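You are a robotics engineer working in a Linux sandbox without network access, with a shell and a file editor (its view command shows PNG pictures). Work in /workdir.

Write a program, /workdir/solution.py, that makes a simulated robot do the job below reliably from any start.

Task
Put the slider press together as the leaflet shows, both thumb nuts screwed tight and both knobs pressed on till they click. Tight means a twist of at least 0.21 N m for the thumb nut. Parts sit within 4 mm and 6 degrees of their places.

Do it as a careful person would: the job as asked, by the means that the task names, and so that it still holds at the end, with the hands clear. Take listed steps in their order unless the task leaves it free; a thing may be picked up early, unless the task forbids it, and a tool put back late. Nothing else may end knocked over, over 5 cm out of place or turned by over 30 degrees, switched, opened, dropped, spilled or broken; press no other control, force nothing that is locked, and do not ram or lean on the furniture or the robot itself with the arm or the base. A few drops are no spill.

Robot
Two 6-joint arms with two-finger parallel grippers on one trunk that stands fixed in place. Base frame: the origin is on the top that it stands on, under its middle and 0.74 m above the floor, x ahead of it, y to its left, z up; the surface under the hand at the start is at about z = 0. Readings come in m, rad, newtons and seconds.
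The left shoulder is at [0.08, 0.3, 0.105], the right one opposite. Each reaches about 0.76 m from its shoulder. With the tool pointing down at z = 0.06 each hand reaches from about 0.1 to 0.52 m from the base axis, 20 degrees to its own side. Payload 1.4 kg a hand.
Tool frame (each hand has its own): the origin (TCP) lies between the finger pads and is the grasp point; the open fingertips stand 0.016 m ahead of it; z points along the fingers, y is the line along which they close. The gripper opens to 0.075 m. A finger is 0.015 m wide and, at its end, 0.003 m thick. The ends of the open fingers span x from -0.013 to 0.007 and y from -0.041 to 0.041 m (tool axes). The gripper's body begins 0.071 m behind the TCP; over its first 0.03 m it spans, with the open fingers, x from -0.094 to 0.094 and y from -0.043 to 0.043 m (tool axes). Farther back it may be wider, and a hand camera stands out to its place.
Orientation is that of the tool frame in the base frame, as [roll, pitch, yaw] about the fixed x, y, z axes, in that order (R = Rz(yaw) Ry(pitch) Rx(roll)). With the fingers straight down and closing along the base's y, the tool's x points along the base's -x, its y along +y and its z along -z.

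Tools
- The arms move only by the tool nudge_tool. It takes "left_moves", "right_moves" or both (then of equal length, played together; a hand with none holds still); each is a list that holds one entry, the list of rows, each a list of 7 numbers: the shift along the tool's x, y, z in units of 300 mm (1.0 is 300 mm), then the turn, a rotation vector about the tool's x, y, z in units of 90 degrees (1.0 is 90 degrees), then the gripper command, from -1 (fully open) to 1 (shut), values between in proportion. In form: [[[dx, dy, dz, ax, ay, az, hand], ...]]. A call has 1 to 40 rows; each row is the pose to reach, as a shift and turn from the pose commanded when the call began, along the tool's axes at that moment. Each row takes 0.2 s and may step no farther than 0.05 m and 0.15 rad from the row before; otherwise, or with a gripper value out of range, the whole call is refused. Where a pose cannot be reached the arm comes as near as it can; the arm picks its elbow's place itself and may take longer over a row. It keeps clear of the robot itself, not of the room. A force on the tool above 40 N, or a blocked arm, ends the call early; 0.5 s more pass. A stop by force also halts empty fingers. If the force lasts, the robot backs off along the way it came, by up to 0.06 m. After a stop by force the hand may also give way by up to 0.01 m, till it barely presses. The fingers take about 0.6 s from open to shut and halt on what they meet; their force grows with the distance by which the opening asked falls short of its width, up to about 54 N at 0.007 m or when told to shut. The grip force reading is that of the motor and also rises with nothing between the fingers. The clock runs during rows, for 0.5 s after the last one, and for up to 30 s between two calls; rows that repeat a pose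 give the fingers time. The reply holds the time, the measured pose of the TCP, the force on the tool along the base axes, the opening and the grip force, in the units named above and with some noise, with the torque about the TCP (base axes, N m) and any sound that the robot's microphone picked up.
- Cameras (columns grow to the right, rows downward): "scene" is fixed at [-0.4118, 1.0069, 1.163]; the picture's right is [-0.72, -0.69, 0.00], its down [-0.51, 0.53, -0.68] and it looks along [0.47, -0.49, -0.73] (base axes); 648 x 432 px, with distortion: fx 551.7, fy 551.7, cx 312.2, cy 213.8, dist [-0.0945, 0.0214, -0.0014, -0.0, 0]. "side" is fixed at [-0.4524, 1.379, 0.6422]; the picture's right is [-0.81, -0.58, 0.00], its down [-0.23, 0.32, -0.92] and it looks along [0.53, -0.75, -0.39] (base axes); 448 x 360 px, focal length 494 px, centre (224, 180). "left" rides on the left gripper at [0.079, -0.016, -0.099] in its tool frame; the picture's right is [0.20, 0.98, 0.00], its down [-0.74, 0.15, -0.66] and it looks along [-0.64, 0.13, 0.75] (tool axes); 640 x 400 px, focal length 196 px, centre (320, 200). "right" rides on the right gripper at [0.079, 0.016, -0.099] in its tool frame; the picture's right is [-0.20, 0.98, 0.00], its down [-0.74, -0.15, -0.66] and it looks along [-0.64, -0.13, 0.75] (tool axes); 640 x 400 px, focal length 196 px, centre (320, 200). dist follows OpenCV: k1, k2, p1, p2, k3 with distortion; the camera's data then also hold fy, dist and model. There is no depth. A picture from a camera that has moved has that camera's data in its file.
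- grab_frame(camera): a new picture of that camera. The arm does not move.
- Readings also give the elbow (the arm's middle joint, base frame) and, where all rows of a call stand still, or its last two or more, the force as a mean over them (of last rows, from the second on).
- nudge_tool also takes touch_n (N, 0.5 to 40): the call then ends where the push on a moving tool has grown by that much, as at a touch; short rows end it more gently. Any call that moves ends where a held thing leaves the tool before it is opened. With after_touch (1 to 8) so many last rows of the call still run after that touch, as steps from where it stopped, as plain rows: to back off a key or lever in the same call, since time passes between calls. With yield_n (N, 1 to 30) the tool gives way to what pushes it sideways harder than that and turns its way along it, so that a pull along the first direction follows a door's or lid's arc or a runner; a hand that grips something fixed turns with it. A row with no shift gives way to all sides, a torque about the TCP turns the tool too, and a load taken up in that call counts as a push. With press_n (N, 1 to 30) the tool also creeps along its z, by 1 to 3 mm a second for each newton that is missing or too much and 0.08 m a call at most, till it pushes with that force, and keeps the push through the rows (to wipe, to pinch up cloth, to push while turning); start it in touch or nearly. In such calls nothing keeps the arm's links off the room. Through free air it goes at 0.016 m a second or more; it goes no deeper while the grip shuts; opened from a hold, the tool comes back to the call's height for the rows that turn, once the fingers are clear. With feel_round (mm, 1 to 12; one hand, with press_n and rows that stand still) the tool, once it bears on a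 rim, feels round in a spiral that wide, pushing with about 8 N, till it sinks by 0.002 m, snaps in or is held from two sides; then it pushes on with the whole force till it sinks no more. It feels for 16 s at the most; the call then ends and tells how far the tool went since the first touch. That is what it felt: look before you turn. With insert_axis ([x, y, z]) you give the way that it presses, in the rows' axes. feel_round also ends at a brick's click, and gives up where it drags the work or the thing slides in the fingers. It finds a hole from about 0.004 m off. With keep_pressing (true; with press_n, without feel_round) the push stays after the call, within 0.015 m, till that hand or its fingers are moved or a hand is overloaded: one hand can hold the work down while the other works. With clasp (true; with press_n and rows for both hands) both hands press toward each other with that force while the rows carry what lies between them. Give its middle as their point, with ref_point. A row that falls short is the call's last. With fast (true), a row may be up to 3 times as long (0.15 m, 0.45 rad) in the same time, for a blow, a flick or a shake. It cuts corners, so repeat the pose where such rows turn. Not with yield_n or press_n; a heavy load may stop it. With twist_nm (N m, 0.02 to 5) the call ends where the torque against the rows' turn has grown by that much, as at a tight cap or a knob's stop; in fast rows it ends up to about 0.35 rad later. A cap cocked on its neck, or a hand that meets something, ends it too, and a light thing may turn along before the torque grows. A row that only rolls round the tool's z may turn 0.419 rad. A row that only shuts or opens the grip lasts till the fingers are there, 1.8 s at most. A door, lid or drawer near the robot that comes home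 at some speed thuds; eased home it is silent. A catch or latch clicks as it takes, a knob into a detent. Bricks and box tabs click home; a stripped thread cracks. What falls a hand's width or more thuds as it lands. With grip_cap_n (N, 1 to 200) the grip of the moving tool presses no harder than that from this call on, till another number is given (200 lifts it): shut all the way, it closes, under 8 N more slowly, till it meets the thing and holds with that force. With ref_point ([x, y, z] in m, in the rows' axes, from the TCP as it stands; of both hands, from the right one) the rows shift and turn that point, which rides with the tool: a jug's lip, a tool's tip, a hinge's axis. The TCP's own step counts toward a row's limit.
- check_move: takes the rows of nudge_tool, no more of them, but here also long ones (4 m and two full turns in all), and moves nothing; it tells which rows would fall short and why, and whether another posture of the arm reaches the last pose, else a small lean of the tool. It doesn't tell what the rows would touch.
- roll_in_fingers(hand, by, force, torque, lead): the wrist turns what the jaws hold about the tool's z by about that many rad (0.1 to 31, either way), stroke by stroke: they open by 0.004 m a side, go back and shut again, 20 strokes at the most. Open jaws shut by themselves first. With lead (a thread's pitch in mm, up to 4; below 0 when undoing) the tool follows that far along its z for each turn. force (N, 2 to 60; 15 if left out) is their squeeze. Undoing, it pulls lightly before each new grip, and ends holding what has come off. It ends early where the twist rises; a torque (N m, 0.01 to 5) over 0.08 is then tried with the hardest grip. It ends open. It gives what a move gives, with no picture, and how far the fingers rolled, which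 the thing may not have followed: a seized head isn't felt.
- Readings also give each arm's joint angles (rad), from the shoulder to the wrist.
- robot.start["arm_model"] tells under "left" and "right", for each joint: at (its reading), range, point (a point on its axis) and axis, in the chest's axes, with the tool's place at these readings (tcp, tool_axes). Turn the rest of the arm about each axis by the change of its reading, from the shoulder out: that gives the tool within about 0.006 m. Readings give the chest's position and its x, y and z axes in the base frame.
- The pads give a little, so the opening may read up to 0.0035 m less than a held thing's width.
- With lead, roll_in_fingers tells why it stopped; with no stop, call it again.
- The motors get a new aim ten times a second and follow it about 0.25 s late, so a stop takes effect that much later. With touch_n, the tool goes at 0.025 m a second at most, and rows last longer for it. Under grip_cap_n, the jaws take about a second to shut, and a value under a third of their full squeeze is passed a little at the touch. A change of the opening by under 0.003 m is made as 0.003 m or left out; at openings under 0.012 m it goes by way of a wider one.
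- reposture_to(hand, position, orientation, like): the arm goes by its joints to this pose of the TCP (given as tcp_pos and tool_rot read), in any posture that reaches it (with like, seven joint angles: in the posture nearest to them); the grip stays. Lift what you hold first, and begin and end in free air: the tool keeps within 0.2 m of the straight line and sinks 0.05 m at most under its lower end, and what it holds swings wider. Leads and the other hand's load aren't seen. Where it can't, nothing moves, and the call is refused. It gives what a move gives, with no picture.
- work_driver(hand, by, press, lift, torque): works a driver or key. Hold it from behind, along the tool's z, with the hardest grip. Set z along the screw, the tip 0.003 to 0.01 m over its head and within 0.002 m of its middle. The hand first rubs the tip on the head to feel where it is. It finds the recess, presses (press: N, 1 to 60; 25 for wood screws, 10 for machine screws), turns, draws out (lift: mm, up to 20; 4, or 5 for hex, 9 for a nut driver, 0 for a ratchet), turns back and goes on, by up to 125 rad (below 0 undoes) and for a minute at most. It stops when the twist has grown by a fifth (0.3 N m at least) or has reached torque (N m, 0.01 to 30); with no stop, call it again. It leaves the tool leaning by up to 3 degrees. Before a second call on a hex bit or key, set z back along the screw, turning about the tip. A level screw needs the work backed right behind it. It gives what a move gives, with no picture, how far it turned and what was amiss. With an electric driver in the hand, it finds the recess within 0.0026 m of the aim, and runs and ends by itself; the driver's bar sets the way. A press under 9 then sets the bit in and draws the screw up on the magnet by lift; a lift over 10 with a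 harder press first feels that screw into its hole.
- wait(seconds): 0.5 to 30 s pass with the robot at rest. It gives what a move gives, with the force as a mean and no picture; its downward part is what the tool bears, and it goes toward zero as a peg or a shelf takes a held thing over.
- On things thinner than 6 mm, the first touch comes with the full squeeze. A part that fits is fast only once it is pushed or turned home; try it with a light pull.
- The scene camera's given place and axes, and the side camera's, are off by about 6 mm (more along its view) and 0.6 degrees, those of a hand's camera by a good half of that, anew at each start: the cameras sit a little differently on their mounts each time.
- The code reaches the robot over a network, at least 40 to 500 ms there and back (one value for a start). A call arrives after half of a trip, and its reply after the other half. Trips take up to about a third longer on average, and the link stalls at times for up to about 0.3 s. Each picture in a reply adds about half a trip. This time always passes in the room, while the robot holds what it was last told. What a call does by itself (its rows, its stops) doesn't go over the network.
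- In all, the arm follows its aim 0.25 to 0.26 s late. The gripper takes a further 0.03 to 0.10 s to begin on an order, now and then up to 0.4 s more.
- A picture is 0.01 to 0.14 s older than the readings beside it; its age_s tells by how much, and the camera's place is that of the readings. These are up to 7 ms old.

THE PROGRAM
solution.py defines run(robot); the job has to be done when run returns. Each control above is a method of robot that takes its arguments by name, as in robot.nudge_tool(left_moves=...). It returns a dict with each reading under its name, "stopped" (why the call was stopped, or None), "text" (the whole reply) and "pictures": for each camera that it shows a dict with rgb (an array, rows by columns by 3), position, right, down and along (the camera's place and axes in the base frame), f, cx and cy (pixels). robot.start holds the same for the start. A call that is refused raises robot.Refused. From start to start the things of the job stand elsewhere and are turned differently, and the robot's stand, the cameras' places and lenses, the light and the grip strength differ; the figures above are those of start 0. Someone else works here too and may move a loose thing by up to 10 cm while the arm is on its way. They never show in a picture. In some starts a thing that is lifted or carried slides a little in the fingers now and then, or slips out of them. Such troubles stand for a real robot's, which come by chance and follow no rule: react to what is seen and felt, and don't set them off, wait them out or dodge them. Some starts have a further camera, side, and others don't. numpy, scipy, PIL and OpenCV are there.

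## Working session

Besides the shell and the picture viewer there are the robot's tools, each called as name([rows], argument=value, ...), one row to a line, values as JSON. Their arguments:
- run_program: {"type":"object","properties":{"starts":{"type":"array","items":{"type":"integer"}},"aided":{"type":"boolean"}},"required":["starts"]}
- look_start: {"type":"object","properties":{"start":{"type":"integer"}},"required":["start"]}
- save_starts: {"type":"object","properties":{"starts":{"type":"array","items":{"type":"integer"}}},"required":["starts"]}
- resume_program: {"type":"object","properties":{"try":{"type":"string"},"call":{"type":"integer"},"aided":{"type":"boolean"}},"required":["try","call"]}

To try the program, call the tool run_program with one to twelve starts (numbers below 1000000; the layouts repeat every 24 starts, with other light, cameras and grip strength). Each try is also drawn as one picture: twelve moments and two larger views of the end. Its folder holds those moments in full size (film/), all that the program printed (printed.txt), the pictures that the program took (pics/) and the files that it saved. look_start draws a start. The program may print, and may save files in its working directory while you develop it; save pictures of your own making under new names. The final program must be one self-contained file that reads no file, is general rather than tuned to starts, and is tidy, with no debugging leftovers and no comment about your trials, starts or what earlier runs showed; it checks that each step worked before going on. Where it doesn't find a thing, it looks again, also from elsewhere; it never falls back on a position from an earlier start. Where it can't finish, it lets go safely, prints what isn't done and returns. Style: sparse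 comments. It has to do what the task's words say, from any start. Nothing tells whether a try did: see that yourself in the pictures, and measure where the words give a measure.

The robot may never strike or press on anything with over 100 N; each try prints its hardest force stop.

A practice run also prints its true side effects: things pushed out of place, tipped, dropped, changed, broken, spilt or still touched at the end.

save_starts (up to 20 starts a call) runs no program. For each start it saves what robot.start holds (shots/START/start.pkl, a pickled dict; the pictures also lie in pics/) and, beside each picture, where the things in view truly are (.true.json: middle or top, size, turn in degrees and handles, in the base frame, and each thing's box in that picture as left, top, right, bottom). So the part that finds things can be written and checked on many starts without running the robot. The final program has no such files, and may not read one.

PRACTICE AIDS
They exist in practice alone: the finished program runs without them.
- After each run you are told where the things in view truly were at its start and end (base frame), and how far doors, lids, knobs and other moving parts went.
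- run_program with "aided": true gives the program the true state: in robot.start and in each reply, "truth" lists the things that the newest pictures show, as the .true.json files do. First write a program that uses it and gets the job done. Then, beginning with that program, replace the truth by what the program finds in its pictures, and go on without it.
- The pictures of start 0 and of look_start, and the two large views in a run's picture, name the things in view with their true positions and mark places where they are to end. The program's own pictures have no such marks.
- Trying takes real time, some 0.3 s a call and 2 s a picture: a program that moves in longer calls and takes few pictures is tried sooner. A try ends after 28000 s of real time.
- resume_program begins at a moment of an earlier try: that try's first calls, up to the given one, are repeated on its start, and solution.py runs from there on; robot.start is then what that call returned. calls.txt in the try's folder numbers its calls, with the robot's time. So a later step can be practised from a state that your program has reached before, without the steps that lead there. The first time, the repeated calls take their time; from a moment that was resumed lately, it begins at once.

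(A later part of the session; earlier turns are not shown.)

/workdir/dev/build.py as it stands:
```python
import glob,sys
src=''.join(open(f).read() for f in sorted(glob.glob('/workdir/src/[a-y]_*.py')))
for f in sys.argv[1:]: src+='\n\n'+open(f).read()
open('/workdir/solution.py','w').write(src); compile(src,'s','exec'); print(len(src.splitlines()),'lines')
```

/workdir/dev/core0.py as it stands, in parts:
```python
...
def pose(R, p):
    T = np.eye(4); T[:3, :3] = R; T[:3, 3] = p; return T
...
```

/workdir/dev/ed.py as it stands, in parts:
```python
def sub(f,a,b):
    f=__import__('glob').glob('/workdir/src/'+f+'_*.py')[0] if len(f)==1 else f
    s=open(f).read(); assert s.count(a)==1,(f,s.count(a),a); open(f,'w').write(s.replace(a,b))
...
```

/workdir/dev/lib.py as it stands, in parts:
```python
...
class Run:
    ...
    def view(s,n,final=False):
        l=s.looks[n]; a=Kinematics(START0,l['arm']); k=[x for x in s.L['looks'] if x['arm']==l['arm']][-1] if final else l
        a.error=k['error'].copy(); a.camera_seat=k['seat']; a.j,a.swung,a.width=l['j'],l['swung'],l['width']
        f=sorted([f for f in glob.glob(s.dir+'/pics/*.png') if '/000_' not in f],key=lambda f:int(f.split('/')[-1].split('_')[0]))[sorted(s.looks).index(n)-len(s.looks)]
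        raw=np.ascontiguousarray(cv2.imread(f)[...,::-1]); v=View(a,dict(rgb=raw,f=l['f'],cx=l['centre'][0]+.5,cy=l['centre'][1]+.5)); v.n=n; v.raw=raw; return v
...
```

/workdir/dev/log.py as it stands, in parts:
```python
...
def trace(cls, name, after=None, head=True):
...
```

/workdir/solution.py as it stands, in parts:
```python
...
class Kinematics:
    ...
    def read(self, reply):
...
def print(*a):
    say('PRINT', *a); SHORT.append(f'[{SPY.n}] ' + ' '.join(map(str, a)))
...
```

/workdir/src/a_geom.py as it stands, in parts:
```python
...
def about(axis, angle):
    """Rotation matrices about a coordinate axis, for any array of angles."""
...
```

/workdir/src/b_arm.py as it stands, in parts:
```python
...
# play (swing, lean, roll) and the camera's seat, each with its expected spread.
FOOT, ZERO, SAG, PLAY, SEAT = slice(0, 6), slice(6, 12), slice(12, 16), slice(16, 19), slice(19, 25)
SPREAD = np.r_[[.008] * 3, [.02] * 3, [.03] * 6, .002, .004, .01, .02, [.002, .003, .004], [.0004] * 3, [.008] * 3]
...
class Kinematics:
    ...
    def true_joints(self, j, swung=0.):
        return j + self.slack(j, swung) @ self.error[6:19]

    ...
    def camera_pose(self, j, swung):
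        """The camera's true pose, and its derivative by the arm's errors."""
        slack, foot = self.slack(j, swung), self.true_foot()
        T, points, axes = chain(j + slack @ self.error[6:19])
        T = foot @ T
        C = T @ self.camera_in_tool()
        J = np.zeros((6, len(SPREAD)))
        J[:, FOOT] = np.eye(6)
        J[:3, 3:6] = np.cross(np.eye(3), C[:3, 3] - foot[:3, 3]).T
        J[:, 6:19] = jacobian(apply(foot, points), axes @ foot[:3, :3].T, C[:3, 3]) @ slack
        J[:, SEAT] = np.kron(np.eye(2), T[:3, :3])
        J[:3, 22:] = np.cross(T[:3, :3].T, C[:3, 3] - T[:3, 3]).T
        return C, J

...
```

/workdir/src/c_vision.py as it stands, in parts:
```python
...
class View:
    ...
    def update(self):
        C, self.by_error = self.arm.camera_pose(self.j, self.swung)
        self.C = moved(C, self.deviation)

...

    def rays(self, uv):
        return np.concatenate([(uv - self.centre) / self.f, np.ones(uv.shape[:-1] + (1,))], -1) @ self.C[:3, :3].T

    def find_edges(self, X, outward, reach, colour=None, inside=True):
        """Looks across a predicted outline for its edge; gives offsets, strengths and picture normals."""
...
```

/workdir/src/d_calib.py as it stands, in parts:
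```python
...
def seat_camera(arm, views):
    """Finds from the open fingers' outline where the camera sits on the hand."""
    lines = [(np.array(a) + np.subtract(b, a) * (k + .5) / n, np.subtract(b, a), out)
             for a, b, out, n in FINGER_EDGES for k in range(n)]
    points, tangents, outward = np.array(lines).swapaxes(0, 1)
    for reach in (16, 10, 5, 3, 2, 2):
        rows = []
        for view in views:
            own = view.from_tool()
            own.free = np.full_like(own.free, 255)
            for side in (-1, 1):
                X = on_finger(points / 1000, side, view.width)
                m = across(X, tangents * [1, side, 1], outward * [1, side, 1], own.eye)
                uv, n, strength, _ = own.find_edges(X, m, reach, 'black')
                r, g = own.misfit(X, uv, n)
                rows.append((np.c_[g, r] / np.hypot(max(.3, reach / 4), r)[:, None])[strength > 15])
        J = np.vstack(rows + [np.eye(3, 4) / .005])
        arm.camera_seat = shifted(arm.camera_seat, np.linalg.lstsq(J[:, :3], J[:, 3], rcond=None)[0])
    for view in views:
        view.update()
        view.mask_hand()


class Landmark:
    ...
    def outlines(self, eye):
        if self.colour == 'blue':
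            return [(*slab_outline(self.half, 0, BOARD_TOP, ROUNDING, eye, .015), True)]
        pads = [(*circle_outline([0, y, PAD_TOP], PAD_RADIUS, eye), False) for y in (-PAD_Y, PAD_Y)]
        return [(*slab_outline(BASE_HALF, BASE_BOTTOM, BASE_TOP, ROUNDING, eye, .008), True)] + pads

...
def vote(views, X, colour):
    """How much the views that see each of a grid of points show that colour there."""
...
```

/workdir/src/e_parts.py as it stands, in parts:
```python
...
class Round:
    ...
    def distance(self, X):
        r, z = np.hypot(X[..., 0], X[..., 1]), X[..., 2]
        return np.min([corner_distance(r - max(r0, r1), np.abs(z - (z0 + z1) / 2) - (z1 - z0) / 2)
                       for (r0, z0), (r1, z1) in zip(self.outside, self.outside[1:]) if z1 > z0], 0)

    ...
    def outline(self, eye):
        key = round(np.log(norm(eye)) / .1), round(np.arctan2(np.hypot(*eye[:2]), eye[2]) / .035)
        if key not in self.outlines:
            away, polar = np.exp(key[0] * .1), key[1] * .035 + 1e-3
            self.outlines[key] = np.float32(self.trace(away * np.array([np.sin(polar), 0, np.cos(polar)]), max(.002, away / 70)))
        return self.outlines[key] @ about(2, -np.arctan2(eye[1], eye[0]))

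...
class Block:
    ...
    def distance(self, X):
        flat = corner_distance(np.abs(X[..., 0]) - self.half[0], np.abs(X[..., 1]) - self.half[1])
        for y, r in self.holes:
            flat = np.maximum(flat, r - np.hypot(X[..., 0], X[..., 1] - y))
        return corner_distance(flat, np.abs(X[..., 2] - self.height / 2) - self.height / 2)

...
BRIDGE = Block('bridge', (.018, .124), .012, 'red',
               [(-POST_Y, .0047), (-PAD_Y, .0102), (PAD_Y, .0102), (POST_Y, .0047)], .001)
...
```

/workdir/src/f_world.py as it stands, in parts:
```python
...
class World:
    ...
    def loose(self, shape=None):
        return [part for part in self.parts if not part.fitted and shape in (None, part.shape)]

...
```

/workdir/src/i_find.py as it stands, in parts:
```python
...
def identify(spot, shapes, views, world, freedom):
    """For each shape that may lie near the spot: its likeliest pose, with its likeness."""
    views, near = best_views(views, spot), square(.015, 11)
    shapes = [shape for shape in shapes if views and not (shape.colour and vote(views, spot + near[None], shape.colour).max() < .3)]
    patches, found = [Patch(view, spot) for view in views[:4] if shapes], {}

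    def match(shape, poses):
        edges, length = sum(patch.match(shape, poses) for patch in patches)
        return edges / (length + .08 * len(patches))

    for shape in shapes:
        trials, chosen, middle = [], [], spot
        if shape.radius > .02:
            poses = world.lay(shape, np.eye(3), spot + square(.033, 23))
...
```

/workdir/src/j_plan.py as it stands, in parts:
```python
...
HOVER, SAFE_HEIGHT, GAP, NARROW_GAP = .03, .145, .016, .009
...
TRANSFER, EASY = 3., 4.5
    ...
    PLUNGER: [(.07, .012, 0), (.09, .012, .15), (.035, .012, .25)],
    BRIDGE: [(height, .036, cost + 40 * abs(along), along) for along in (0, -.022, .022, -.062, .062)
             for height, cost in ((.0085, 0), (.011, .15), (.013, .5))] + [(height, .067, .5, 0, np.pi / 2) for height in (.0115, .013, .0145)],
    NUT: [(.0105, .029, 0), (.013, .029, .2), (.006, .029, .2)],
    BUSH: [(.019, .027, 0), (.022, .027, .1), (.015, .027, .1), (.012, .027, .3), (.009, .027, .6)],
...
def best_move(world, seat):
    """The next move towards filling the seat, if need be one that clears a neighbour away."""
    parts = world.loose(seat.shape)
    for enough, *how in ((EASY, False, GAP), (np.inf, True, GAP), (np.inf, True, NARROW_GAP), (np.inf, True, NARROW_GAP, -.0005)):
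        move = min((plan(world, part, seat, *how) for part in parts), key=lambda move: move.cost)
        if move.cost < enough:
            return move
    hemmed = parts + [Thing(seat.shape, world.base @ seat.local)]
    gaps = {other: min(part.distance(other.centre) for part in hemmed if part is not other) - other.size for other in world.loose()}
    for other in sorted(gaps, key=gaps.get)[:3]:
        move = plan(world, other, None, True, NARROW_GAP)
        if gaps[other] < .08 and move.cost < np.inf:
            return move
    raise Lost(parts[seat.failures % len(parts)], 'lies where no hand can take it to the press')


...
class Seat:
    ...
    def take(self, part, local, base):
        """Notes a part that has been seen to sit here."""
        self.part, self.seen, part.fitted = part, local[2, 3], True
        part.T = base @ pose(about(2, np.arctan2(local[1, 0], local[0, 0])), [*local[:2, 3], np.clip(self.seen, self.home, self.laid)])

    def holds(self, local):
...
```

```bash
cd /workdir && cat src/m_look.py; cat dev/log.py
```

```text
# ---------------------------------------------------------------- looking

# Survey poses about each arm's foot: bearing, distance, height, pitch and roll.
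SURVEY = ([(a, .31, .185, .15, 85) for a in (95, 60, 25, -10, -45)] + [(-74, .28, .185, .15, 0)]
          + [(a, .38, .21, .3, 0) for a in (-55, -15, 25)] + [(a, .31, .185, .15, -85) for a in (-55, -20, 15, 50)]
          + [(a, .38, .21, .3, 0) for a in (60, 95)])
SEEN = .35
ASIDE = np.vstack([[0, 0, 0], circle_outline(0, .004, UP, 6)[0]])
# How a held part may have slid: aside, down and turning; first the likelier ways.
SLIDES = (list(itertools.product([0], [-.005, 0, .005, .01], [-.2, 0, .2])),
          list(itertools.product([-.005, 0, .005], np.arange(-.005, .04, .005), [-.4, -.2, 0, .2, .4])))


class Observer:
    """Keeps the world up to date with the hand cameras."""

    def __init__(self, robot):
        self.world = World()
        self.arms = [Arm(robot, name, self.world) for name in ('left', 'right')]
        self.rng, self.surveys = np.random.default_rng(1), 0

    def park(self, keep=None):
        for arm in self.arms:
            if arm is not keep and np.abs(arm.j - arm.parked).max() > .1:
                arm.lift(SAFE_HEIGHT - arm.T[2, 3])
                arm.travel(arm.parked)

    def sweep(self):
        """Views of the whole bench; each later sweep takes them from somewhat other places."""
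        views, again = [], min(self.surveys, 1)
        for arm in self.arms:
            self.park(arm)
            arm.lift(SAFE_HEIGHT - arm.T[2, 3])
            for bearing, r, z, pitch, roll in SURVEY:
                a = deg(bearing + again * self.rng.uniform(-15, 15)) * arm.side
                R = tool(a, pitch + .15 * again, deg(roll) * arm.side)
                j = arm.joints(arm.foot @ pose(R, [r * np.cos(a), r * np.sin(a), z + .015 * again]))
                if arm.spare(j) > 0 and arm.clearance(j, OPEN)[0] > .01:
                    arm.travel(j, OPEN)
                    views.append(arm.look())
            seat_camera(arm, [view for view in views if view.arm is arm])
        self.surveys += 1
        return views

    def survey(self):
        """Calibrates the arms and finds the press, the boards, the leaflet and the loose parts."""
        world = self.world
        for _ in range(3):
            views = self.sweep()
            marks = find_landmarks(views)
            if marks and marks[0].colour == 'red':
                break
        else:
            raise Trouble('the press base is nowhere to be seen')
        calibrate(self.arms, marks, views, (30, 20, 12, 6, 3, 3))
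        world.set_base(marks[0].T)
        world.boards = [Thing(Block('board', mark.half, BOARD_TOP), mark.T) for mark in marks[1:]]
        leaflet = find_leaflet(views)
        world.leaflet = [leaflet] if leaflet else world.leaflet
        world.parts = [part for part in world.parts if part.fitted or (
            part.stands and self.still_there(Thing(part.shape, part.T), best_views(views, part.centre), part))]
        find_parts(views, world)
        for part in world.loose():
            if not part.stands and part.shape is not BRIDGE and part in world.parts:
                self.inspect(part)

    def views_of(self, spot, count):
        views = []
        for arm in self.arms:
            arm.lift(SAFE_HEIGHT - arm.T[2, 3])
        for arm, j in vantages(self.world, spot, self.rng, count):
            self.park(arm)
            arm.travel(j, OPEN)
            views.append(arm.look())
        return views

    def inspect(self, part):
        """Looks from several sides at where a part was thought to be, and takes what lies there from these views."""
        world = self.world
        part.T = world.lay(part.shape, part.T[:3, :3], part.centre)[0]
        spot, views = part.centre, self.views_of(part.centre, 3)
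        world.parts.remove(part)
        for other in world.loose():
            near = [view for view in best_views(views, other.centre) if norm(view.eye - other.centre) < .35]
            if len(near) > 1 and not self.still_there(Thing(other.shape, other.T), near, other):
                world.parts.remove(other)
        if part.shape is not BRIDGE:
            world.parts += [found for found in identify(spot, [part.shape], views, world, 2) if found.likeness > .85]
        find_parts(views, world, spot, .2)

    def still_there(self, part, views, itself=None, known=False):
        """Fits a part that lies still to the views, and tells whether they show it."""
        others = [thing for thing in self.world.things if thing not in (itself, part)]
        flat, was, best = abs(part.axis[2]) > .9999, Thing(part.shape, part.T), 0
        for shift in ASIDE:
            probe = Thing(part.shape, shifted(was.T, shift))
            place = [.0008] * 3 if known and not shift.any() else [.004, .004, .0004 if flat else .0015]
            fit([probe], views, pose(p=probe.centre), [*place, *[.005 if flat else .04] * 2, .04], (6, 3, 2), others)
            share = agreement(probe, views, others) - .06 * shift.any()
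            if share > max(best, SEEN) and norm(probe.centre - was.centre) < .012:
                best, part.T = share, probe.T
            if best > .45:
                break
        return best > SEEN

    def measure_held(self, view, needed=True):
        """Finds the held part in the fingers.

        One picture tells its distance poorly, so it is taken to lie as it was gripped unless it has plainly slid.
        """
        arm = view.arm
        others = [thing for thing in self.world.things if thing is not arm.held]
        gripped, grasp_point = arm.T @ arm.gripped, apply(arm.T, ANCHOR)

        def trial(way, aside=0, along=0, turn=0):
            anchor = arm.T @ pose(about(1, np.arctan2(*(way @ arm.T[:3, :3])[[0, 2]])), ANCHOR)
            start = anchor @ pose(p=[aside, 0, along])
            part = Thing(arm.held.shape, start @ pose(about(1, turn)) @ inv(anchor) @ gripped)
            fit([part], [view], start, [.0012, .0003, .004, .008, .06, .02], (6, 3, 2), others)
            return agreement(part, [view], others), part

        share, part = trial(np.cross(grasp_point - view.eye, arm.T[:3, 1]))
        slid = norm(apply(part.T @ inv(gripped), grasp_point) - grasp_point) > .0025
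        if slid:
            share, part = trial(-UP)
        for slides, enough in zip(SLIDES, (.55, .45)):
            if share < enough:
                best = max((trial(-UP, *slide) for slide in slides), key=lambda found: found[0])
                if best[0] > share + .12:
                    (share, part), slid = best, True
        if share > (SEEN if slid else .28):
            arm.held.T, arm.in_hand = part.T, inv(arm.T) @ part.T
            arm.gripped = arm.in_hand if slid else arm.gripped
        else:
            arm.set_grip(0)
            if needed:
                raise Trouble(f'the {part.shape.name} cannot be made out in the fingers')

    def measure_press(self, view, without=None):
        """The press's pose as this view has it."""
        pieces = [Thing(thing.shape, thing.T) for thing in self.world.assembly if thing is not without]
        others = pieces + [without] * bool(without)
        press = fit(pieces, [view], self.world.base, [.002, .002, .001, .005, .005, .01], (6, 3, 2), others)
        if max(agreement(piece, [view], others) for piece in pieces if piece.shape in (PLATE, BRIDGE)) < .25:
            raise Astray('the press is not where it was')
        return press

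    def sight(self, arm):
        """Measures the held part and the press in one picture; gives the press's pose and the part's on it."""
        view = arm.look()
        self.measure_held(view)
        press = self.measure_press(view, arm.held)
        return press, inv(press) @ arm.held.T

    def locate(self, part, seat, views):
        """The pose on the press of a part that is somewhere on its way down to the seat; None if the views do not show it."""
        world, trials = self.world, []
        for view in views:
            view.C = world.base @ inv(self.measure_press(view, part)) @ view.C
        others = [thing for thing in world.assembly if thing is not part]
        for z in np.arange(seat.home, seat.hover - .008, .003):
            probe = Thing(part.shape, world.base @ pose(p=[*seat.xy, z]))
            play, lean = (.0004, .012) if z < seat.laid + .002 else (.0015, .06)
            fit([probe], views, pose(p=probe.T[:3, 3]), [play, play, .0015, lean, lean, .02], (5, 3, 2), others)
            trials.append((agreement(probe, views, others), play < .001, inv(world.base) @ probe.T))
        share, _, local = max(trials, key=lambda trial: trial[0] + .1 * trial[1])
        return local if share > .45 else None

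    def locate_from_sides(self, part, seat):
        return self.locate(part, seat, self.views_of(apply(self.world.base @ seat.local, part.shape.height * UP), 2))
import pickle, time, traceback, io, glob, functools, builtins
np.set_printoptions(precision=1, suppress=True, linewidth=220)
TRUE = {'forming disc': DISC, 'forming ring': RING, 'plunger': PLUNGER, 'thumb nut': NUT, 'guide bush': BUSH, 'press knob': KNOB, 'press bridge': BRIDGE}
LOG = dict(calls=[], looks=[], fits=[], states={})
TXT, SHORT, DEPTH, LAST = [], [], [0], []
SH = {v.name: v for v in list(globals().values()) if isinstance(v, (Round, Block))}
RESUME, STOP, T0 = None, 1, time.time()
CLASSES = {k: v for k, v in globals().items() if isinstance(v, type)}
class Spy:
    def __init__(s, robot):
        s.r, s.start, s.Refused, s.n, s.truth, s.all, s.t = robot, robot.start, robot.Refused, 0, [], [], 0
        s.note(robot.start)
    def note(s, r):
        if r.get('truth'): s.truth = r['truth']; s.all += r['truth']
        s.t = r.get('time', s.t)
    def __getattr__(s, name):
        def call(**kw):
            r = getattr(s.r, name)(**kw); s.n += 1; s.note(r)
            LOG['calls'].append((s.n, name, {k: np.float32(v) if 'moves' in k else v for k, v in kw.items()}, {k: np.float32(v) if isinstance(v, list) and v and not isinstance(v[0], (dict, str)) else v for k, v in r.items() if k not in ('pictures', 'truth', 'text') and 'chest' not in k and 'elbow' not in k}))
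            extra = {k: v for k, v in r.items() if v is not None and k not in s.start and k not in ('truth', 'taken') and 'allow a turn' not in k and 'mean force' not in k}
            if extra or r.get('stopped'): say('!!', name, r.get('stopped'), extra)
            return r
        return call
def say(*a):
    TXT.append(f'{SPY.n:4d} {SPY.t:5.0f} {time.time() - T0:5.0f} ' + ' ' * DEPTH[0] + ' '.join(map(str, a)))
def print(*a):
    say('PRINT', *a); SHORT.append(f'[{SPY.n}] ' + ' '.join(map(str, a)))
def mm(A, B):
    x = motion(A, B); return np.r_[x[:3] * 1e3, np.degrees(x[3:])].round(1)
def lo(T):
    return f'{T[:3, 3] * 1e3} tilt {np.degrees(T[:2, 2])}'
def true_frame():
    B = [t for t in SPY.all if t['name'] == 'press base']
    return pose(about(2, wrap(2 * deg(B[-1]['yaw'] + 90)) / 2), [*B[-1]['centre'][:2], 0]) if B else None
def true_of(part, base):
    F = true_frame()
    if F is None or base is None: return ''
    c = apply(inv(base), part.middle)
    t = [(norm(apply(inv(F), t['centre']) - c), k) for k, t in enumerate(SPY.truth) if TRUE.get(t['name']) is part.shape]
    if not t: return 'true ?'
    t = SPY.truth[min(t)[1]]
    return f"true-est {1e3 * (apply(inv(F), t['centre']) - c)} t{t['tilt']}"
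def nm(x):
    if isinstance(x, Thing): return f'{x.shape.name}@{x.centre * 1e3}t{np.degrees(angle_between(x.axis, UP)):.0f}'
    if isinstance(x, (Arm, Seat)): return x.name
    if isinstance(x, Move):
        G = x.part.T @ x.grasp
        return f'{x.arm.name} {nm(x.part)} cost {x.cost:.1f} steep {np.degrees(np.arccos(-G[2, 2])):.0f} at {1e3 * apply(x.grasp, ANCHOR)} open {x.opening:.3f}' + (f' -> {lo(x.release)}' if x.release is not None else '')
    if isinstance(x, (Exception, int)): return repr(x)
    return ''
def trace(cls, name, after=None, head=True):
    f = getattr(cls, name)
    def g(s, *a, **k):
        if head: say(name, *map(nm, a)); DEPTH[0] += 1
        LAST.clear(); t0 = time.process_time()
        try:
            r = f(s, *a, **k)
            if after: after(s, r, *a)
            return r
        finally:
            DEPTH[0] -= head
            if time.process_time() - t0 > 15: say(f'({name} cpu {time.process_time() - t0:.0f})')
    setattr(cls, name, g)
_look, _fit, _agree, _best = Arm.look, fit, agreement, best_move
def look(s):
    v = _look(s); v.n = s.robot.n
    LOG['looks'].append(dict(n=v.n, arm=s.name, j=v.j, swung=v.swung, width=v.width, f=v.f, centre=v.centre, truth=s.robot.truth, in_hand=s.in_hand if s.held else None,
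        held=s.held.shape.name if s.held else None, error=s.error.copy(), seat=s.camera_seat.copy(), things=[(t.shape.name, t.T.copy(), t is s.held) for t in s.world.things]))
    return v
Arm.look = look
def fit(things, views, *a, **k):
    before = [t.T.copy() for t in things]; r = _fit(things, views, *a, **k)
    if len(views) <= 2: LOG['fits'].append(dict(n=[v.n for v in views], C=[v.C.copy() for v in views], things=[(t.shape.name, b, t.T.copy()) for t, b in zip(things, before)]))
    return r
def agreement(*a, **k):
    r = _agree(*a, **k); LAST.append(round(float(r), 2)); return r
def best_move(*a):
    t0 = time.process_time(); m = _best(*a); say('move', nm(m), f'cpu {time.process_time() - t0:.0f}'); return m
def parts_line(s, *a):
    W = s.world
    for p in W.loose(): say('part', nm(p), f'{p.likeness:.2f}', true_of_any(p, W.base))
    say('missing', [x.name for x in W.missing()])
def true_of_any(p, base):
    now, SPY.truth = SPY.truth, SPY.all[-600:]
    r = true_of(p, base); SPY.truth = now; return r
trace(Observer, 'survey', parts_line)
def after_inspect(s, r, part):
    for p in s.world.loose(part.shape): say('now', nm(p), f'{p.likeness:.2f}', true_of_any(p, s.world.base))
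    say('missing', [x.name for x in s.world.missing()])
trace(Observer, 'inspect', after_inspect)
_still, _held, _press = Observer.still_there, Observer.measure_held, Observer.measure_press
def still_there(s, part, views, *a, **k):
    T = part.T; LAST.clear(); r = _still(s, part, views, *a, **k); say('still', part.shape.name, r, LAST, mm(T, part.T), true_of(part, s.world.base)); return r
def measure_held(s, view, **k):
    a = view.arm; T = a.in_hand; LAST.clear()
    try: return _held(s, view, **k)
    finally: say('held', LAST[:1], max(LAST, default=0), len(LAST), mm(T, a.in_hand), f'w {a.width * 1e3:.1f}')
def measure_press(s, view, *a):
    LAST.clear(); r = _press(s, view, *a); say('press', LAST, mm(s.world.base, r)); return r
Observer.still_there, Observer.measure_held, Observer.measure_press = still_there, measure_held, measure_press
trace(Observer, 'sight', lambda s, r, arm: say('SIGHT', lo(r[1]), true_of(arm.held, r[0]), 'F', arm.reply[arm.name + '_ft_force']), False)
trace(Observer, 'locate', lambda s, r, part, seat, view: say('LOCATE', LAST, r is not None and lo(r), r is not None and true_of(Thing(part.shape, r), np.eye(4))), False)
trace(Arm, 'settle', lambda s, r, goal, *a: say('settle', mm(s.tool_pose(goal), s.tool_pose(s.j))), False)
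trace(Arm, 'bear_down', lambda s, r, j, f: say('bear', f, r, 'F', s.reply[s.name + '_ft_force'], lo(inv(s.world.base) @ s.held.T)), False)
trace(Arm, 'ease_down')
trace(Arm, 'set_grip', lambda s, r, o: say(f'grip {o * 1e3:.0f} -> {s.width * 1e3:.1f}', s.reply[s.name + '_grip_force']), False)
for name in 'close_on put_down insert leave tighten press_home recover finish check_plungers'.split(): trace(Job, name)
class Pk(pickle.Pickler):
    def persistent_id(s, o):
        if isinstance(o, Spy): return 'spy'
        if isinstance(o, (Round, Block)) and SH.get(o.name) is o: return o.name
        if o is MAST: return 'MAST'
        if isinstance(o, type) and CLASSES.get(o.__name__) is o: return 'class ' + o.__name__
        if isinstance(o, dict) and 'pictures' in o: return 'reply'
class Un(pickle.Unpickler):
    def persistent_load(s, i):
        return SPY if i == 'spy' else MAST if i == 'MAST' else SPY.start if i == 'reply' else CLASSES[i[6:]] if i[:6] == 'class ' else SH[i]
def dump(job):
    b = io.BytesIO(); Pk(b).dump((job, SPY.all[-100:])); LOG['states'][SPY.n] = b.getvalue()
_advance = Job.advance
def advance(s, seat):
    if RESUME and sum('=== advance' in l for l in TXT) >= STOP: raise SystemExit
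    dump(s); say('=== advance', seat.name); open('log.txt', 'w').write('\n'.join(TXT) + '\n'); return _advance(s, seat)
Job.advance = advance
_run, _Job = run, Job
def run(robot):
    global SPY, Job
    SPY = Spy(robot); t0 = time.process_time()
    try:
        if RESUME:
            name, SPY.n = min(RESUME, key=lambda r: abs([c[3]['time'] for c in pickle.load(open(glob.glob(f'/workdir/runs/{r[0]}*/log.pkl')[0], 'rb'))['calls'] if c[0] <= r[1] and 'time' in c[3]][-1] - robot.start['time']))
            job, SPY.all = Un(io.BytesIO(pickle.load(open(glob.glob(f'/workdir/runs/{name}*/log.pkl')[0], 'rb'))['states'][SPY.n])).load()
            job.work = job.assemble
            class Job(_Job):
                def __new__(cls, robot): return job
        _run(SPY)
    except BaseException:
        say(traceback.format_exc()); 'SystemExit' in TXT[-1] or SHORT.append(f'[{SPY.n}] ' + traceback.format_exc()[-500:])
    open('log.txt', 'w').write('\n'.join(TXT) + '\n'); pickle.dump(LOG, open('log.pkl', 'wb'))
```

```bash
cd /workdir && cat src/n_job.py
```

```text
# ---------------------------------------------------------------- the job

LEAD, TIGHT_TWIST, LEAST_TWIST = .00125, .38, .29
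DOWN_WITHIN = .003
# Tries at a part that hangs up: away from the camera, where it is measured worst, and across.
NUDGES = np.array([[0, 0], [0, 0], [-1.3, 0], [1.3, 0], [0, 1.2], [0, -1.2], [-2.8, 0], [2.8, 0]]) / 1000


class Job(Observer):
    def __init__(self, robot):
        super().__init__(robot)
        self.seats = [Seat(shape, 1 if KIT.index(shape) == k else -1) for k, shape in enumerate(KIT)]

    def work(self):
        for arm in self.arms:
            arm.lift(.04, .03)
        for _ in range(2):
            self.survey()
            if not self.world.missing():
                break
        # Of each pair, the seat farther from the shoulders comes first.
        self.seats.sort(key=lambda seat: (KIT.index(seat.shape), abs((self.world.base @ seat.local)[1, 3])))
        self.assemble()

    def assemble(self):
        trouble = None
        for _ in range(120):
            seat = next((seat for seat in self.seats if not seat.done), None)
            if seat is None:
                return
            if seat.failures > 8:
                break
            try:
                if trouble:
                    self.recover(trouble, seat)
                trouble = None
                self.advance(seat)
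            except Trouble as new:
                trouble = new
                seat.failures += 1
                print(f'{seat.name}: {trouble}')
        raise Trouble(f'the {seat.name} could not be fitted')

    def advance(self, seat):
        """Does the next thing that the seat needs."""
        world = self.world
        for part in world.loose(seat.shape):
            if seat.part is None and seat.holds(inv(world.base) @ part.T):
                seat.take(part, inv(world.base) @ part.T, world.base)
        if seat.part is not None:
            if seat.shape is NUT:
                self.tighten(seat)
            elif seat.shape in (BUSH, KNOB):
                self.press_home(seat)
            elif seat.shape is BRIDGE:
                self.check_plungers(seat)
            seat.done, world.heard = True, ''
        elif not world.loose(seat.shape):
            raise Astray(f'no {seat.shape.name} has been found')
        else:
            move = best_move(world, seat)
            self.pick(move)
            if move.release is None:
                self.insert(move.arm, seat)
            else:
                self.put_down(move.arm, [(move.rest, [move.release])])

    def recover(self, trouble, seat):
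        """Frees the hands and finds out again where things are."""
        world = self.world
        for arm in self.arms:
            try:
                self.empty(arm)
            except Lost as lost:
                trouble = lost
        if isinstance(trouble, Lost) and trouble.part in world.parts:
            part, local = trouble.part, None
            part.fitted, seat.part = False, None
            if part.shape is seat.shape and norm(apply(inv(world.base), part.centre)[:2] - seat.xy) < .02:
                local = self.locate_from_sides(part, seat)
            if local is None:
                self.inspect(part)
            else:
                part.T = world.base @ local
        if isinstance(trouble, Astray) or world.missing() or seat.failures % 4 == 0:
            self.survey()

    def empty(self, arm):
        """Takes a hand out of where it is and lays by what it holds."""
        if arm.held is None:
            if arm.opening == 0:
                arm.release(NARROW_GAP)
            arm.lift(SAFE_HEIGHT - arm.T[2, 3])
        elif arm.held.fitted:
            arm.release(NARROW_GAP)
            arm.lift(HOVER)
        else:
            self.lift_clear(arm)
            self.put_down(arm, [])

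    # ------------------------------------------------------------ taking and putting

    def close_on(self, move):
        """Looks at the part from afar and from close by, then grips it."""
        arm, part = move.arm, move.part
        self.park(arm)
        seen = False
        for close in (False, True):
            T = part.T @ move.grasp
            j = arm.reach(shifted(T, HOVER * UP)) if close else arm.outlook(T, move.opening)
            if j is not None:
                arm.travel(j, move.opening)
                seen = self.still_there(part, [arm.look()], known=seen)
                if not seen:
                    raise Lost(part, 'is not where it was')
        T = part.T @ move.grasp
        arm.settle(arm.reach(shifted(T, HOVER * UP)), .002)
        arm.glide(arm.reach(shifted(T, .002 * UP)))
        arm.settle(arm.reach(T), .0008, .6)
        arm.set_grip(0)
        if not -.005 < arm.width - move.width < .004:
            arm.set_grip(move.opening)
            raise Lost(part, 'was missed by the fingers')
        offset = motion(inv(move.grasp), inv(arm.T) @ part.T)
        arm.held, arm.held_width = part, arm.width
        arm.in_hand = arm.gripped = moved(inv(move.grasp), offset * [1, 0, 1, 0, 1, 0])

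    def lift_clear(self, arm):
        """Lifts the held part off whatever it stands on or in."""
        part = arm.held
        around = [thing.bounds[1][2] for thing in self.world.assembly
                  if thing.distance(apply(part.T, part.shape.hull)).min() < .008]
        arm.lift(max([HOVER] + [top + .006 - part.bounds[0][2] for top in around]))

    def pick(self, move):
        self.close_on(move)
        for _ in range(3):
            self.lift_clear(move.arm)
            expected = move.part.bounds[0][2]
            self.measure_held(move.arm.look())
            if move.part.bounds[0][2] > expected - .008:
                break

    def best_spin(self, arm, T, **how):
        """The turn about its axis with which the held part is best taken to T; None if there is none."""
        spins = GRASPS[arm.held.shape].spins
        cost = tool_costs(arm, T @ spins @ inv(arm.in_hand), arm.width, margin=-.0005, **how)
        return spins[cost.argmin()] if cost.min() < np.inf else None

    def put_down(self, arm, choices):
        """Lays the held part by as planned or, failing that, in the first way that works."""
        world, part = self.world, arm.held
        places, cramped = free_places(world, part)
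        places = places[np.argsort(cramped + 3 * norm(places - part.centre, axis=1))[:60:6]]
        as_held = [(T, [shifted(T, z * UP)]) for z in (0, .006, .015) for T in world.lay(part.shape, part.T[:3, :3], places)]
        for rest, releases in itertools.chain(choices, stages(world, part), as_held):
            spin = self.best_spin(arm, releases[0])
            if spin is not None:
                break
        else:
            raise Trouble(f'there is no room to lay the {part.shape.name} down')

        def goal(z):
            return arm.reach(shifted(releases[0] @ spin, z * UP) @ inv(arm.in_hand))

        arm.travel(goal(HOVER))
        self.measure_held(arm.look(), needed=False)
        arm.glide(goal(.005))
        arm.lower(goal, .005, -.0015)
        arm.release(GAP)
        part.T = rest
        arm.lift(max(HOVER, part.bounds[1][2] + .025 - arm.T[2, 3]))
        if part.shape is not BRIDGE and min(rest[2, 2], releases[0][2, 2]) < .999:
            self.inspect(part)

    # ------------------------------------------------------------ fitting

    def insert(self, arm, seat):
        """Lays the held part on its seat, checking at each place where it could hang up."""
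        world, part = self.world, arm.held
        spin = self.best_spin(arm, world.base @ seat.local, **seat.access(world.base))
        if spin is None:
            raise Trouble(f'the {part.shape.name} sits badly in the fingers')
        press, xy = world.base, seat.xy

        def tool_at(z):
            return press @ seat.at(xy, z) @ spin @ inv(arm.in_hand)

        def goal(z):
            return arm.reach(tool_at(z))

        j = arm.outlook(tool_at(seat.hover), arm.width) if seat.hover < POST_TOP else None
        if j is not None:
            arm.travel(j)
            self.sight(arm)
        column = arm.joints(np.array([tool_at(seat.hover + rise) for rise in (0, .007, .014, .021)]))
        column = column[np.cumprod(arm.spare(column) > .04) > 0]
        free = np.cumprod(arm.clearance(column, arm.width, load=arm.load()) > .003) > 0 if len(column) else []
        arm.travel(column[free][-1] if any(free) else goal(seat.hover))
        press, local = self.sight(arm)
        ray = apply(inv(press), apply(arm.T, arm.camera_in_tool()[:3, 3])) - local[:3, 3]
        nudges = NUDGES @ about(2, np.arctan2(-ray[1], -ray[0]))[:2, :2].T
        for gate, meets in seat.gates:
            for nudge in nudges:
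                xy = self.middle_of(meets, seat) + nudge
                for _ in range(3):
                    arm.glide(goal(gate + .004), .003)
                    arm.settle(goal(gate + .004), .0007, .7)
                    press, local = self.sight(arm)
                    ends = part.shape.hull[[0, -1]] * [1, 1, 0]
                    if norm((apply(local, ends) - apply(seat.at(xy, gate + .004) @ spin, ends))[:, :2], axis=1).max() < .001:
                        break
                depth = max(gate - .008, seat.laid - .003)
                arm.lower(goal, gate + .004, depth)
                press, local = self.sight(arm)
                if gate - .0022 < local[2, 3] < gate:
                    arm.ease_down()
                    press, local = self.sight(arm)
                if local[2, 3] < gate - .0022:
                    break
            else:
                raise Trouble(f'the {part.shape.name} hangs up')
        xy = seat.xy if seat.shape is BUSH else xy
        for nudge in nudges[:6]:
            if local[2, 3] < seat.laid + seat.slack:
                break
            xy = xy + nudge
            arm.lower(goal, local[2, 3] + .003 * nudge.any(), seat.laid - .003)
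            press, local = self.sight(arm)
            xy = xy - nudge
        else:
            raise Trouble(f'the {part.shape.name} does not go down')
        arm.glide(goal(local[2, 3]))
        self.leave(arm, part, seat)

    def middle_of(self, shape, seat):
        """Where on the press the earlier part of that shape on the seat's side stands."""
        for other in self.seats:
            if other.shape is shape and other.side == seat.side:
                return apply(inv(self.world.base), other.part.T[:3, 3])[:2]
        return seat.xy

    def leave(self, arm, part, seat, top=np.inf):
        """Lets go of a part on the press and checks that it sits on its seat; looks twice if it seems higher than top."""
        arm.release(NARROW_GAP)
        arm.lift(max(HOVER, part.bounds[1][2] + .025 - arm.T[2, 3]))
        local = self.locate(part, seat, [arm.look()])
        if not seat.holds(local) or local[2, 3] > top:
            local = self.locate_from_sides(part, seat)
        if not seat.holds(local):
            raise Lost(part, 'does not sit on its seat')
        seat.take(part, local, self.world.base)

    def check_plungers(self, bridge):
        """Makes sure that both plungers stand in the bridge; if one does not, the bridge has to come off again."""
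        views = self.views_of(apply(self.world.base, POST_TOP * UP), 2)
        for seat in self.seats:
            if seat.shape is PLUNGER and not (seat.holds(self.locate(seat.part, seat, views))
                                              or seat.holds(self.locate_from_sides(seat.part, seat))):
                for undone in (seat, bridge):
                    undone.part.fitted, undone.part, undone.done = False, None, False
                raise Astray(f'the {seat.name} does not stand in the bridge')

    def holds_on_seat(self, seat):
        """The costs of all grasps on the seated part that also suit it when it is home: by arm, hold and spin."""
        part, world = seat.part, self.world
        home = shifted(part.T, (seat.home - part.T[2, 3]) * UP)
        lifts = pose(p=np.outer([0, .008, part.T[2, 3] - seat.home + HOVER], UP))
        return np.array([grasp_costs(arm, part, home, lifts=lifts, gap=NARROW_GAP, steepest=.75) for arm in world.arms])

    def tighten(self, seat):
        """Screws the nut down stroke by stroke until the twist says that it is tight."""
        part, costs, grasps = seat.part, self.holds_on_seat(seat), GRASPS[NUT]
        free = np.isfinite(costs)
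        runs = np.cumprod([np.roll(free, k, 2) for k in range(14)], 0).sum(0)
        choice = np.where(runs > 2, runs - 12 * np.abs(grasps.pitch)[:, None] - 5 * grasps.cost[:, None], -np.inf)
        if choice.max() == -np.inf:
            raise Trouble('no hand can turn the nut')
        side, hold, spin = np.unravel_index(choice.argmax(), choice.shape)
        arm, span = self.arms[side], deg(10) * (runs[side, hold, spin] - 1)
        self.close_on(Move(0, part, arm, hold, spin, NARROW_GAP))
        press, local = self.sight(arm)
        arm.held, z, opening = None, local[2, 3] - .001, arm.width + NARROW_GAP
        facing, turns = np.arctan2(local[1, 0], local[0, 0]), np.linspace(0, span, 2 + int(span / .12))

        def goal(turn):
            height = max(z - LEAD * turn / (2 * np.pi), seat.home - .001)
            return arm.reach(press @ pose(about(2, facing - turn), [*seat.xy, height]) @ inv(arm.in_hand))

        def twist():
            return arm.reply[arm.name + '_torque'][2]

        idle = []
        for _ in range(int(12 * 2 * np.pi / span)):
            arm.glide(goal(0))
            arm.set_grip(0)
            if arm.width < .02:
                raise Lost(part, 'is no longer on its stud')
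            if arm.play([goal(turn) for turn in turns], twist_nm=.3) is None:
                idle.append(twist())
                turn = span
            else:
                turn = -motion(arm.tool_pose(goal(0)), arm.T)[5]
                # The fingers may creep round on the nut before the full twist is reached.
                for needed in np.maximum(TIGHT_TWIST - .01 * np.arange(30), LEAST_TWIST):
                    if turn > span + .1 or twist() - np.median(idle or [.1]) > needed:
                        break
                    turn += .035
                    arm.play([goal(turn)] * 3)
                if twist() - np.median(idle or [.1]) > needed:
                    break
            arm.set_grip(opening)
            arm.play([goal(t) for t in turns[turns < turn][::-1]])
            z -= LEAD * turn / (2 * np.pi)
        else:
            raise Lost(part, 'does not take on its stud')
        self.leave(arm, part, seat, seat.home + DOWN_WITHIN)
        if seat.seen > seat.home + DOWN_WITHIN:
            raise Trouble('the nut is stiff before it is down')

    def press_home(self, seat):
        """Pushes the bush down to its flange, or the knob until it clicks."""
        part, costs = seat.part, self.holds_on_seat(seat)

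        def clicked():
            return part.shape is KNOB and 'snap' in self.world.heard

        if clicked():
            return
        if costs.min() == np.inf:
            raise Trouble(f'no hand can push the {part.shape.name}')
        side, hold, spin = np.unravel_index(costs.argmin(), costs.shape)
        arm = self.arms[side]
        self.close_on(Move(0, part, arm, hold, spin, NARROW_GAP))
        press, local = self.sight(arm)
        xy, facing = seat.xy if part.shape is BUSH else local[:2, 3], np.arctan2(local[1, 0], local[0, 0])

        def goal(z):
            return arm.reach(press @ pose(about(2, facing), [*xy, z]) @ inv(arm.in_hand))

        def height():
            return apply(inv(press), part.T[:3, 3])[2]

        arm.lower(goal, height(), height() - .003)
        for force in (8, 14, 20, 25, 25) + (30, 34, 34) * (part.shape is KNOB or seat.failures > 0):
            if clicked() or arm.bear_down(goal(height()), force):
                break
        arm.glide(goal(seat.home), .005)
        self.leave(arm, part, seat, seat.home + DOWN_WITHIN if part.shape is BUSH else np.inf)
        if not (clicked() or part.shape is BUSH and seat.seen < seat.home + DOWN_WITHIN):
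            raise Trouble(f'the {part.shape.name} has not gone home')

    def finish(self):
        """Leaves both hands empty and clear of the press."""
        for arm in self.arms:
            try:
                if arm.held is not None:
                    self.empty(arm)
            except Trouble as trouble:
                print(trouble)
        self.park()


def run(robot):
    job = Job(robot)
    for step in (job.work, job.finish):
        try:
            step()
        except Trouble as trouble:
            print(f'Stopped: {trouble}.')
    undone = [seat.name for seat in job.seats if not seat.done]
    print('Not done: ' + ', '.join(undone) + '.' if undone else 'The press is together.')
```

```bash
cd /workdir && cat dev/ed.py; python3 dev/build.py; awk 'length>128 {print FILENAME": "FNR": "length}' src/*.py; python3 -m pyflakes solution.py 2>&1 | head; python3 - <<'E'
import ast,re,collections
s=open('/workdir/solution.py').read()
t=ast.parse(s)
names=set()
for n in ast.walk(t):
    if isinstance(n,(ast.FunctionDef,ast.ClassDef)): names.add(n.name)
    if isinstance(n,ast.Name) and isinstance(n.ctx,ast.Store): names.add(n.id)
    if isinstance(n,ast.Attribute) and isinstance(n.ctx,ast.Store): names.add(n.attr)
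    if isinstance(n,ast.arg): names.add(n.arg)
c=collections.Counter(re.findall(r'\w+',s))
print([n for n in names if c[n]<2])
for f in ast.walk(t):
    if isinstance(f,ast.FunctionDef):
        st={n.id for n in ast.walk(f) if isinstance(n,ast.Name) and isinstance(n.ctx,ast.Store)}|{a.arg for a in f.args.args}
        ld={n.id for n in ast.walk(f) if isinstance(n,ast.Name) and isinstance(n.ctx,ast.Load)}
        u=st-ld-{'_','self'}
        if u: print(f.name,u)
E
```

```text
def sub(f,a,b):
    f=__import__('glob').glob('/workdir/src/'+f+'_*.py')[0] if len(f)==1 else f
    s=open(f).read(); assert s.count(a)==1,(f,s.count(a),a); open(f,'w').write(s.replace(a,b))
def cut(f,a,b,new):
    """replace from a up to (not including) b"""
    f=__import__('glob').glob('/workdir/src/'+f+'_*.py')[0] if len(f)==1 else f
    s=open(f).read(); assert s.count(a)==1,(f,s.count(a),a); i=s.index(a); j=s.index(b,i) if b else len(s); open(f,'w').write(s[:i]+new+s[j:])
2192 lines
src/e_parts.py: 57: 129
src/i_find.py: 163: 132
src/j_plan.py: 16: 144
src/j_plan.py: 154: 130
src/j_plan.py: 159: 132
src/j_plan.py: 222: 135
python3.13: No module named pyflakes
['rays', 'PLAY', 'SAG', 'run']
```

```bash
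cd /workdir/dev && cat > e.py <<'E'
from ed import *
sub('d', """                view.update()
    return matches
""", """                view.update()
""")
sub('c', """    def rays(self, uv):
        return np.concatenate([(uv - self.centre) / self.f, np.ones(uv.shape[:-1] + (1,))], -1) @ self.C[:3, :3].T

""", "")
sub('b', "FOOT, ZERO, SAG, PLAY, SEAT = slice(0, 6), slice(6, 12), slice(12, 16), slice(16, 19), slice(19, 25)",
 "FOOT, ZERO, JOINTS, SEAT = slice(0, 6), slice(6, 12), slice(6, 19), slice(19, 25)")
s=open('/workdir/src/b_arm.py').read().replace('error[6:19]','error[JOINTS]').replace('J[:, 6:19]','J[:, JOINTS]'); open('/workdir/src/b_arm.py','w').write(s)
sub('e', """            self.outlines[key] = np.float32(self.trace(away * np.array([np.sin(polar), 0, np.cos(polar)]), max(.002, away / 70)))
""", """            seen_from = away * np.array([np.sin(polar), 0, np.cos(polar)])
            self.outlines[key] = np.float32(self.trace(seen_from, max(.002, away / 70)))
""")
sub('i', """    shapes = [shape for shape in shapes if views and not (shape.colour and vote(views, spot + near[None], shape.colour).max() < .3)]
""", """    shapes = [shape for shape in shapes
              if views and not (shape.colour and vote(views, spot + near[None], shape.colour).max() < .3)]
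""")
sub('j', """    BRIDGE: [(height, .036, cost + 40 * abs(along), along) for along in (0, -.022, .022, -.062, .062)
             for height, cost in ((.0085, 0), (.011, .15), (.013, .5))] + [(height, .067, .5, 0, np.pi / 2) for height in (.0115, .013, .0145)],
""", """    BRIDGE: ([(height, .036, cost + 40 * abs(along), along) for along in (0, -.022, .022, -.062, .062)
              for height, cost in ((.0085, 0), (.011, .15), (.013, .5))]
             + [(height, .067, .5, 0, np.pi / 2) for height in (.0115, .013, .0145)]),
""")
sub('j', """    for enough, *how in ((EASY, False, GAP), (np.inf, True, GAP), (np.inf, True, NARROW_GAP), (np.inf, True, NARROW_GAP, -.0005)):
""", """    for enough, *how in ((EASY, False, GAP), (np.inf, True, GAP), (np.inf, True, NARROW_GAP),
                         (np.inf, True, NARROW_GAP, -.0005)):
""")
sub('j', """    gaps = {other: min(part.distance(other.centre) for part in hemmed if part is not other) - other.size for other in world.loose()}
""", """    gaps = {other: min(part.distance(other.centre) for part in hemmed if part is not other) - other.size
            for other in world.loose()}
""")
sub('j', """        part.T = base @ pose(about(2, np.arctan2(local[1, 0], local[0, 0])), [*local[:2, 3], np.clip(self.seen, self.home, self.laid)])
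""", """        facing, height = np.arctan2(local[1, 0], local[0, 0]), np.clip(self.seen, self.home, self.laid)
        part.T = base @ pose(about(2, facing), [*local[:2, 3], height])
""")
E
python3 e.py && cd .. && grep -n "rays(" src/*.py dev/log.py; python3 dev/build.py dev/log.py
```

```text
2336 lines
```

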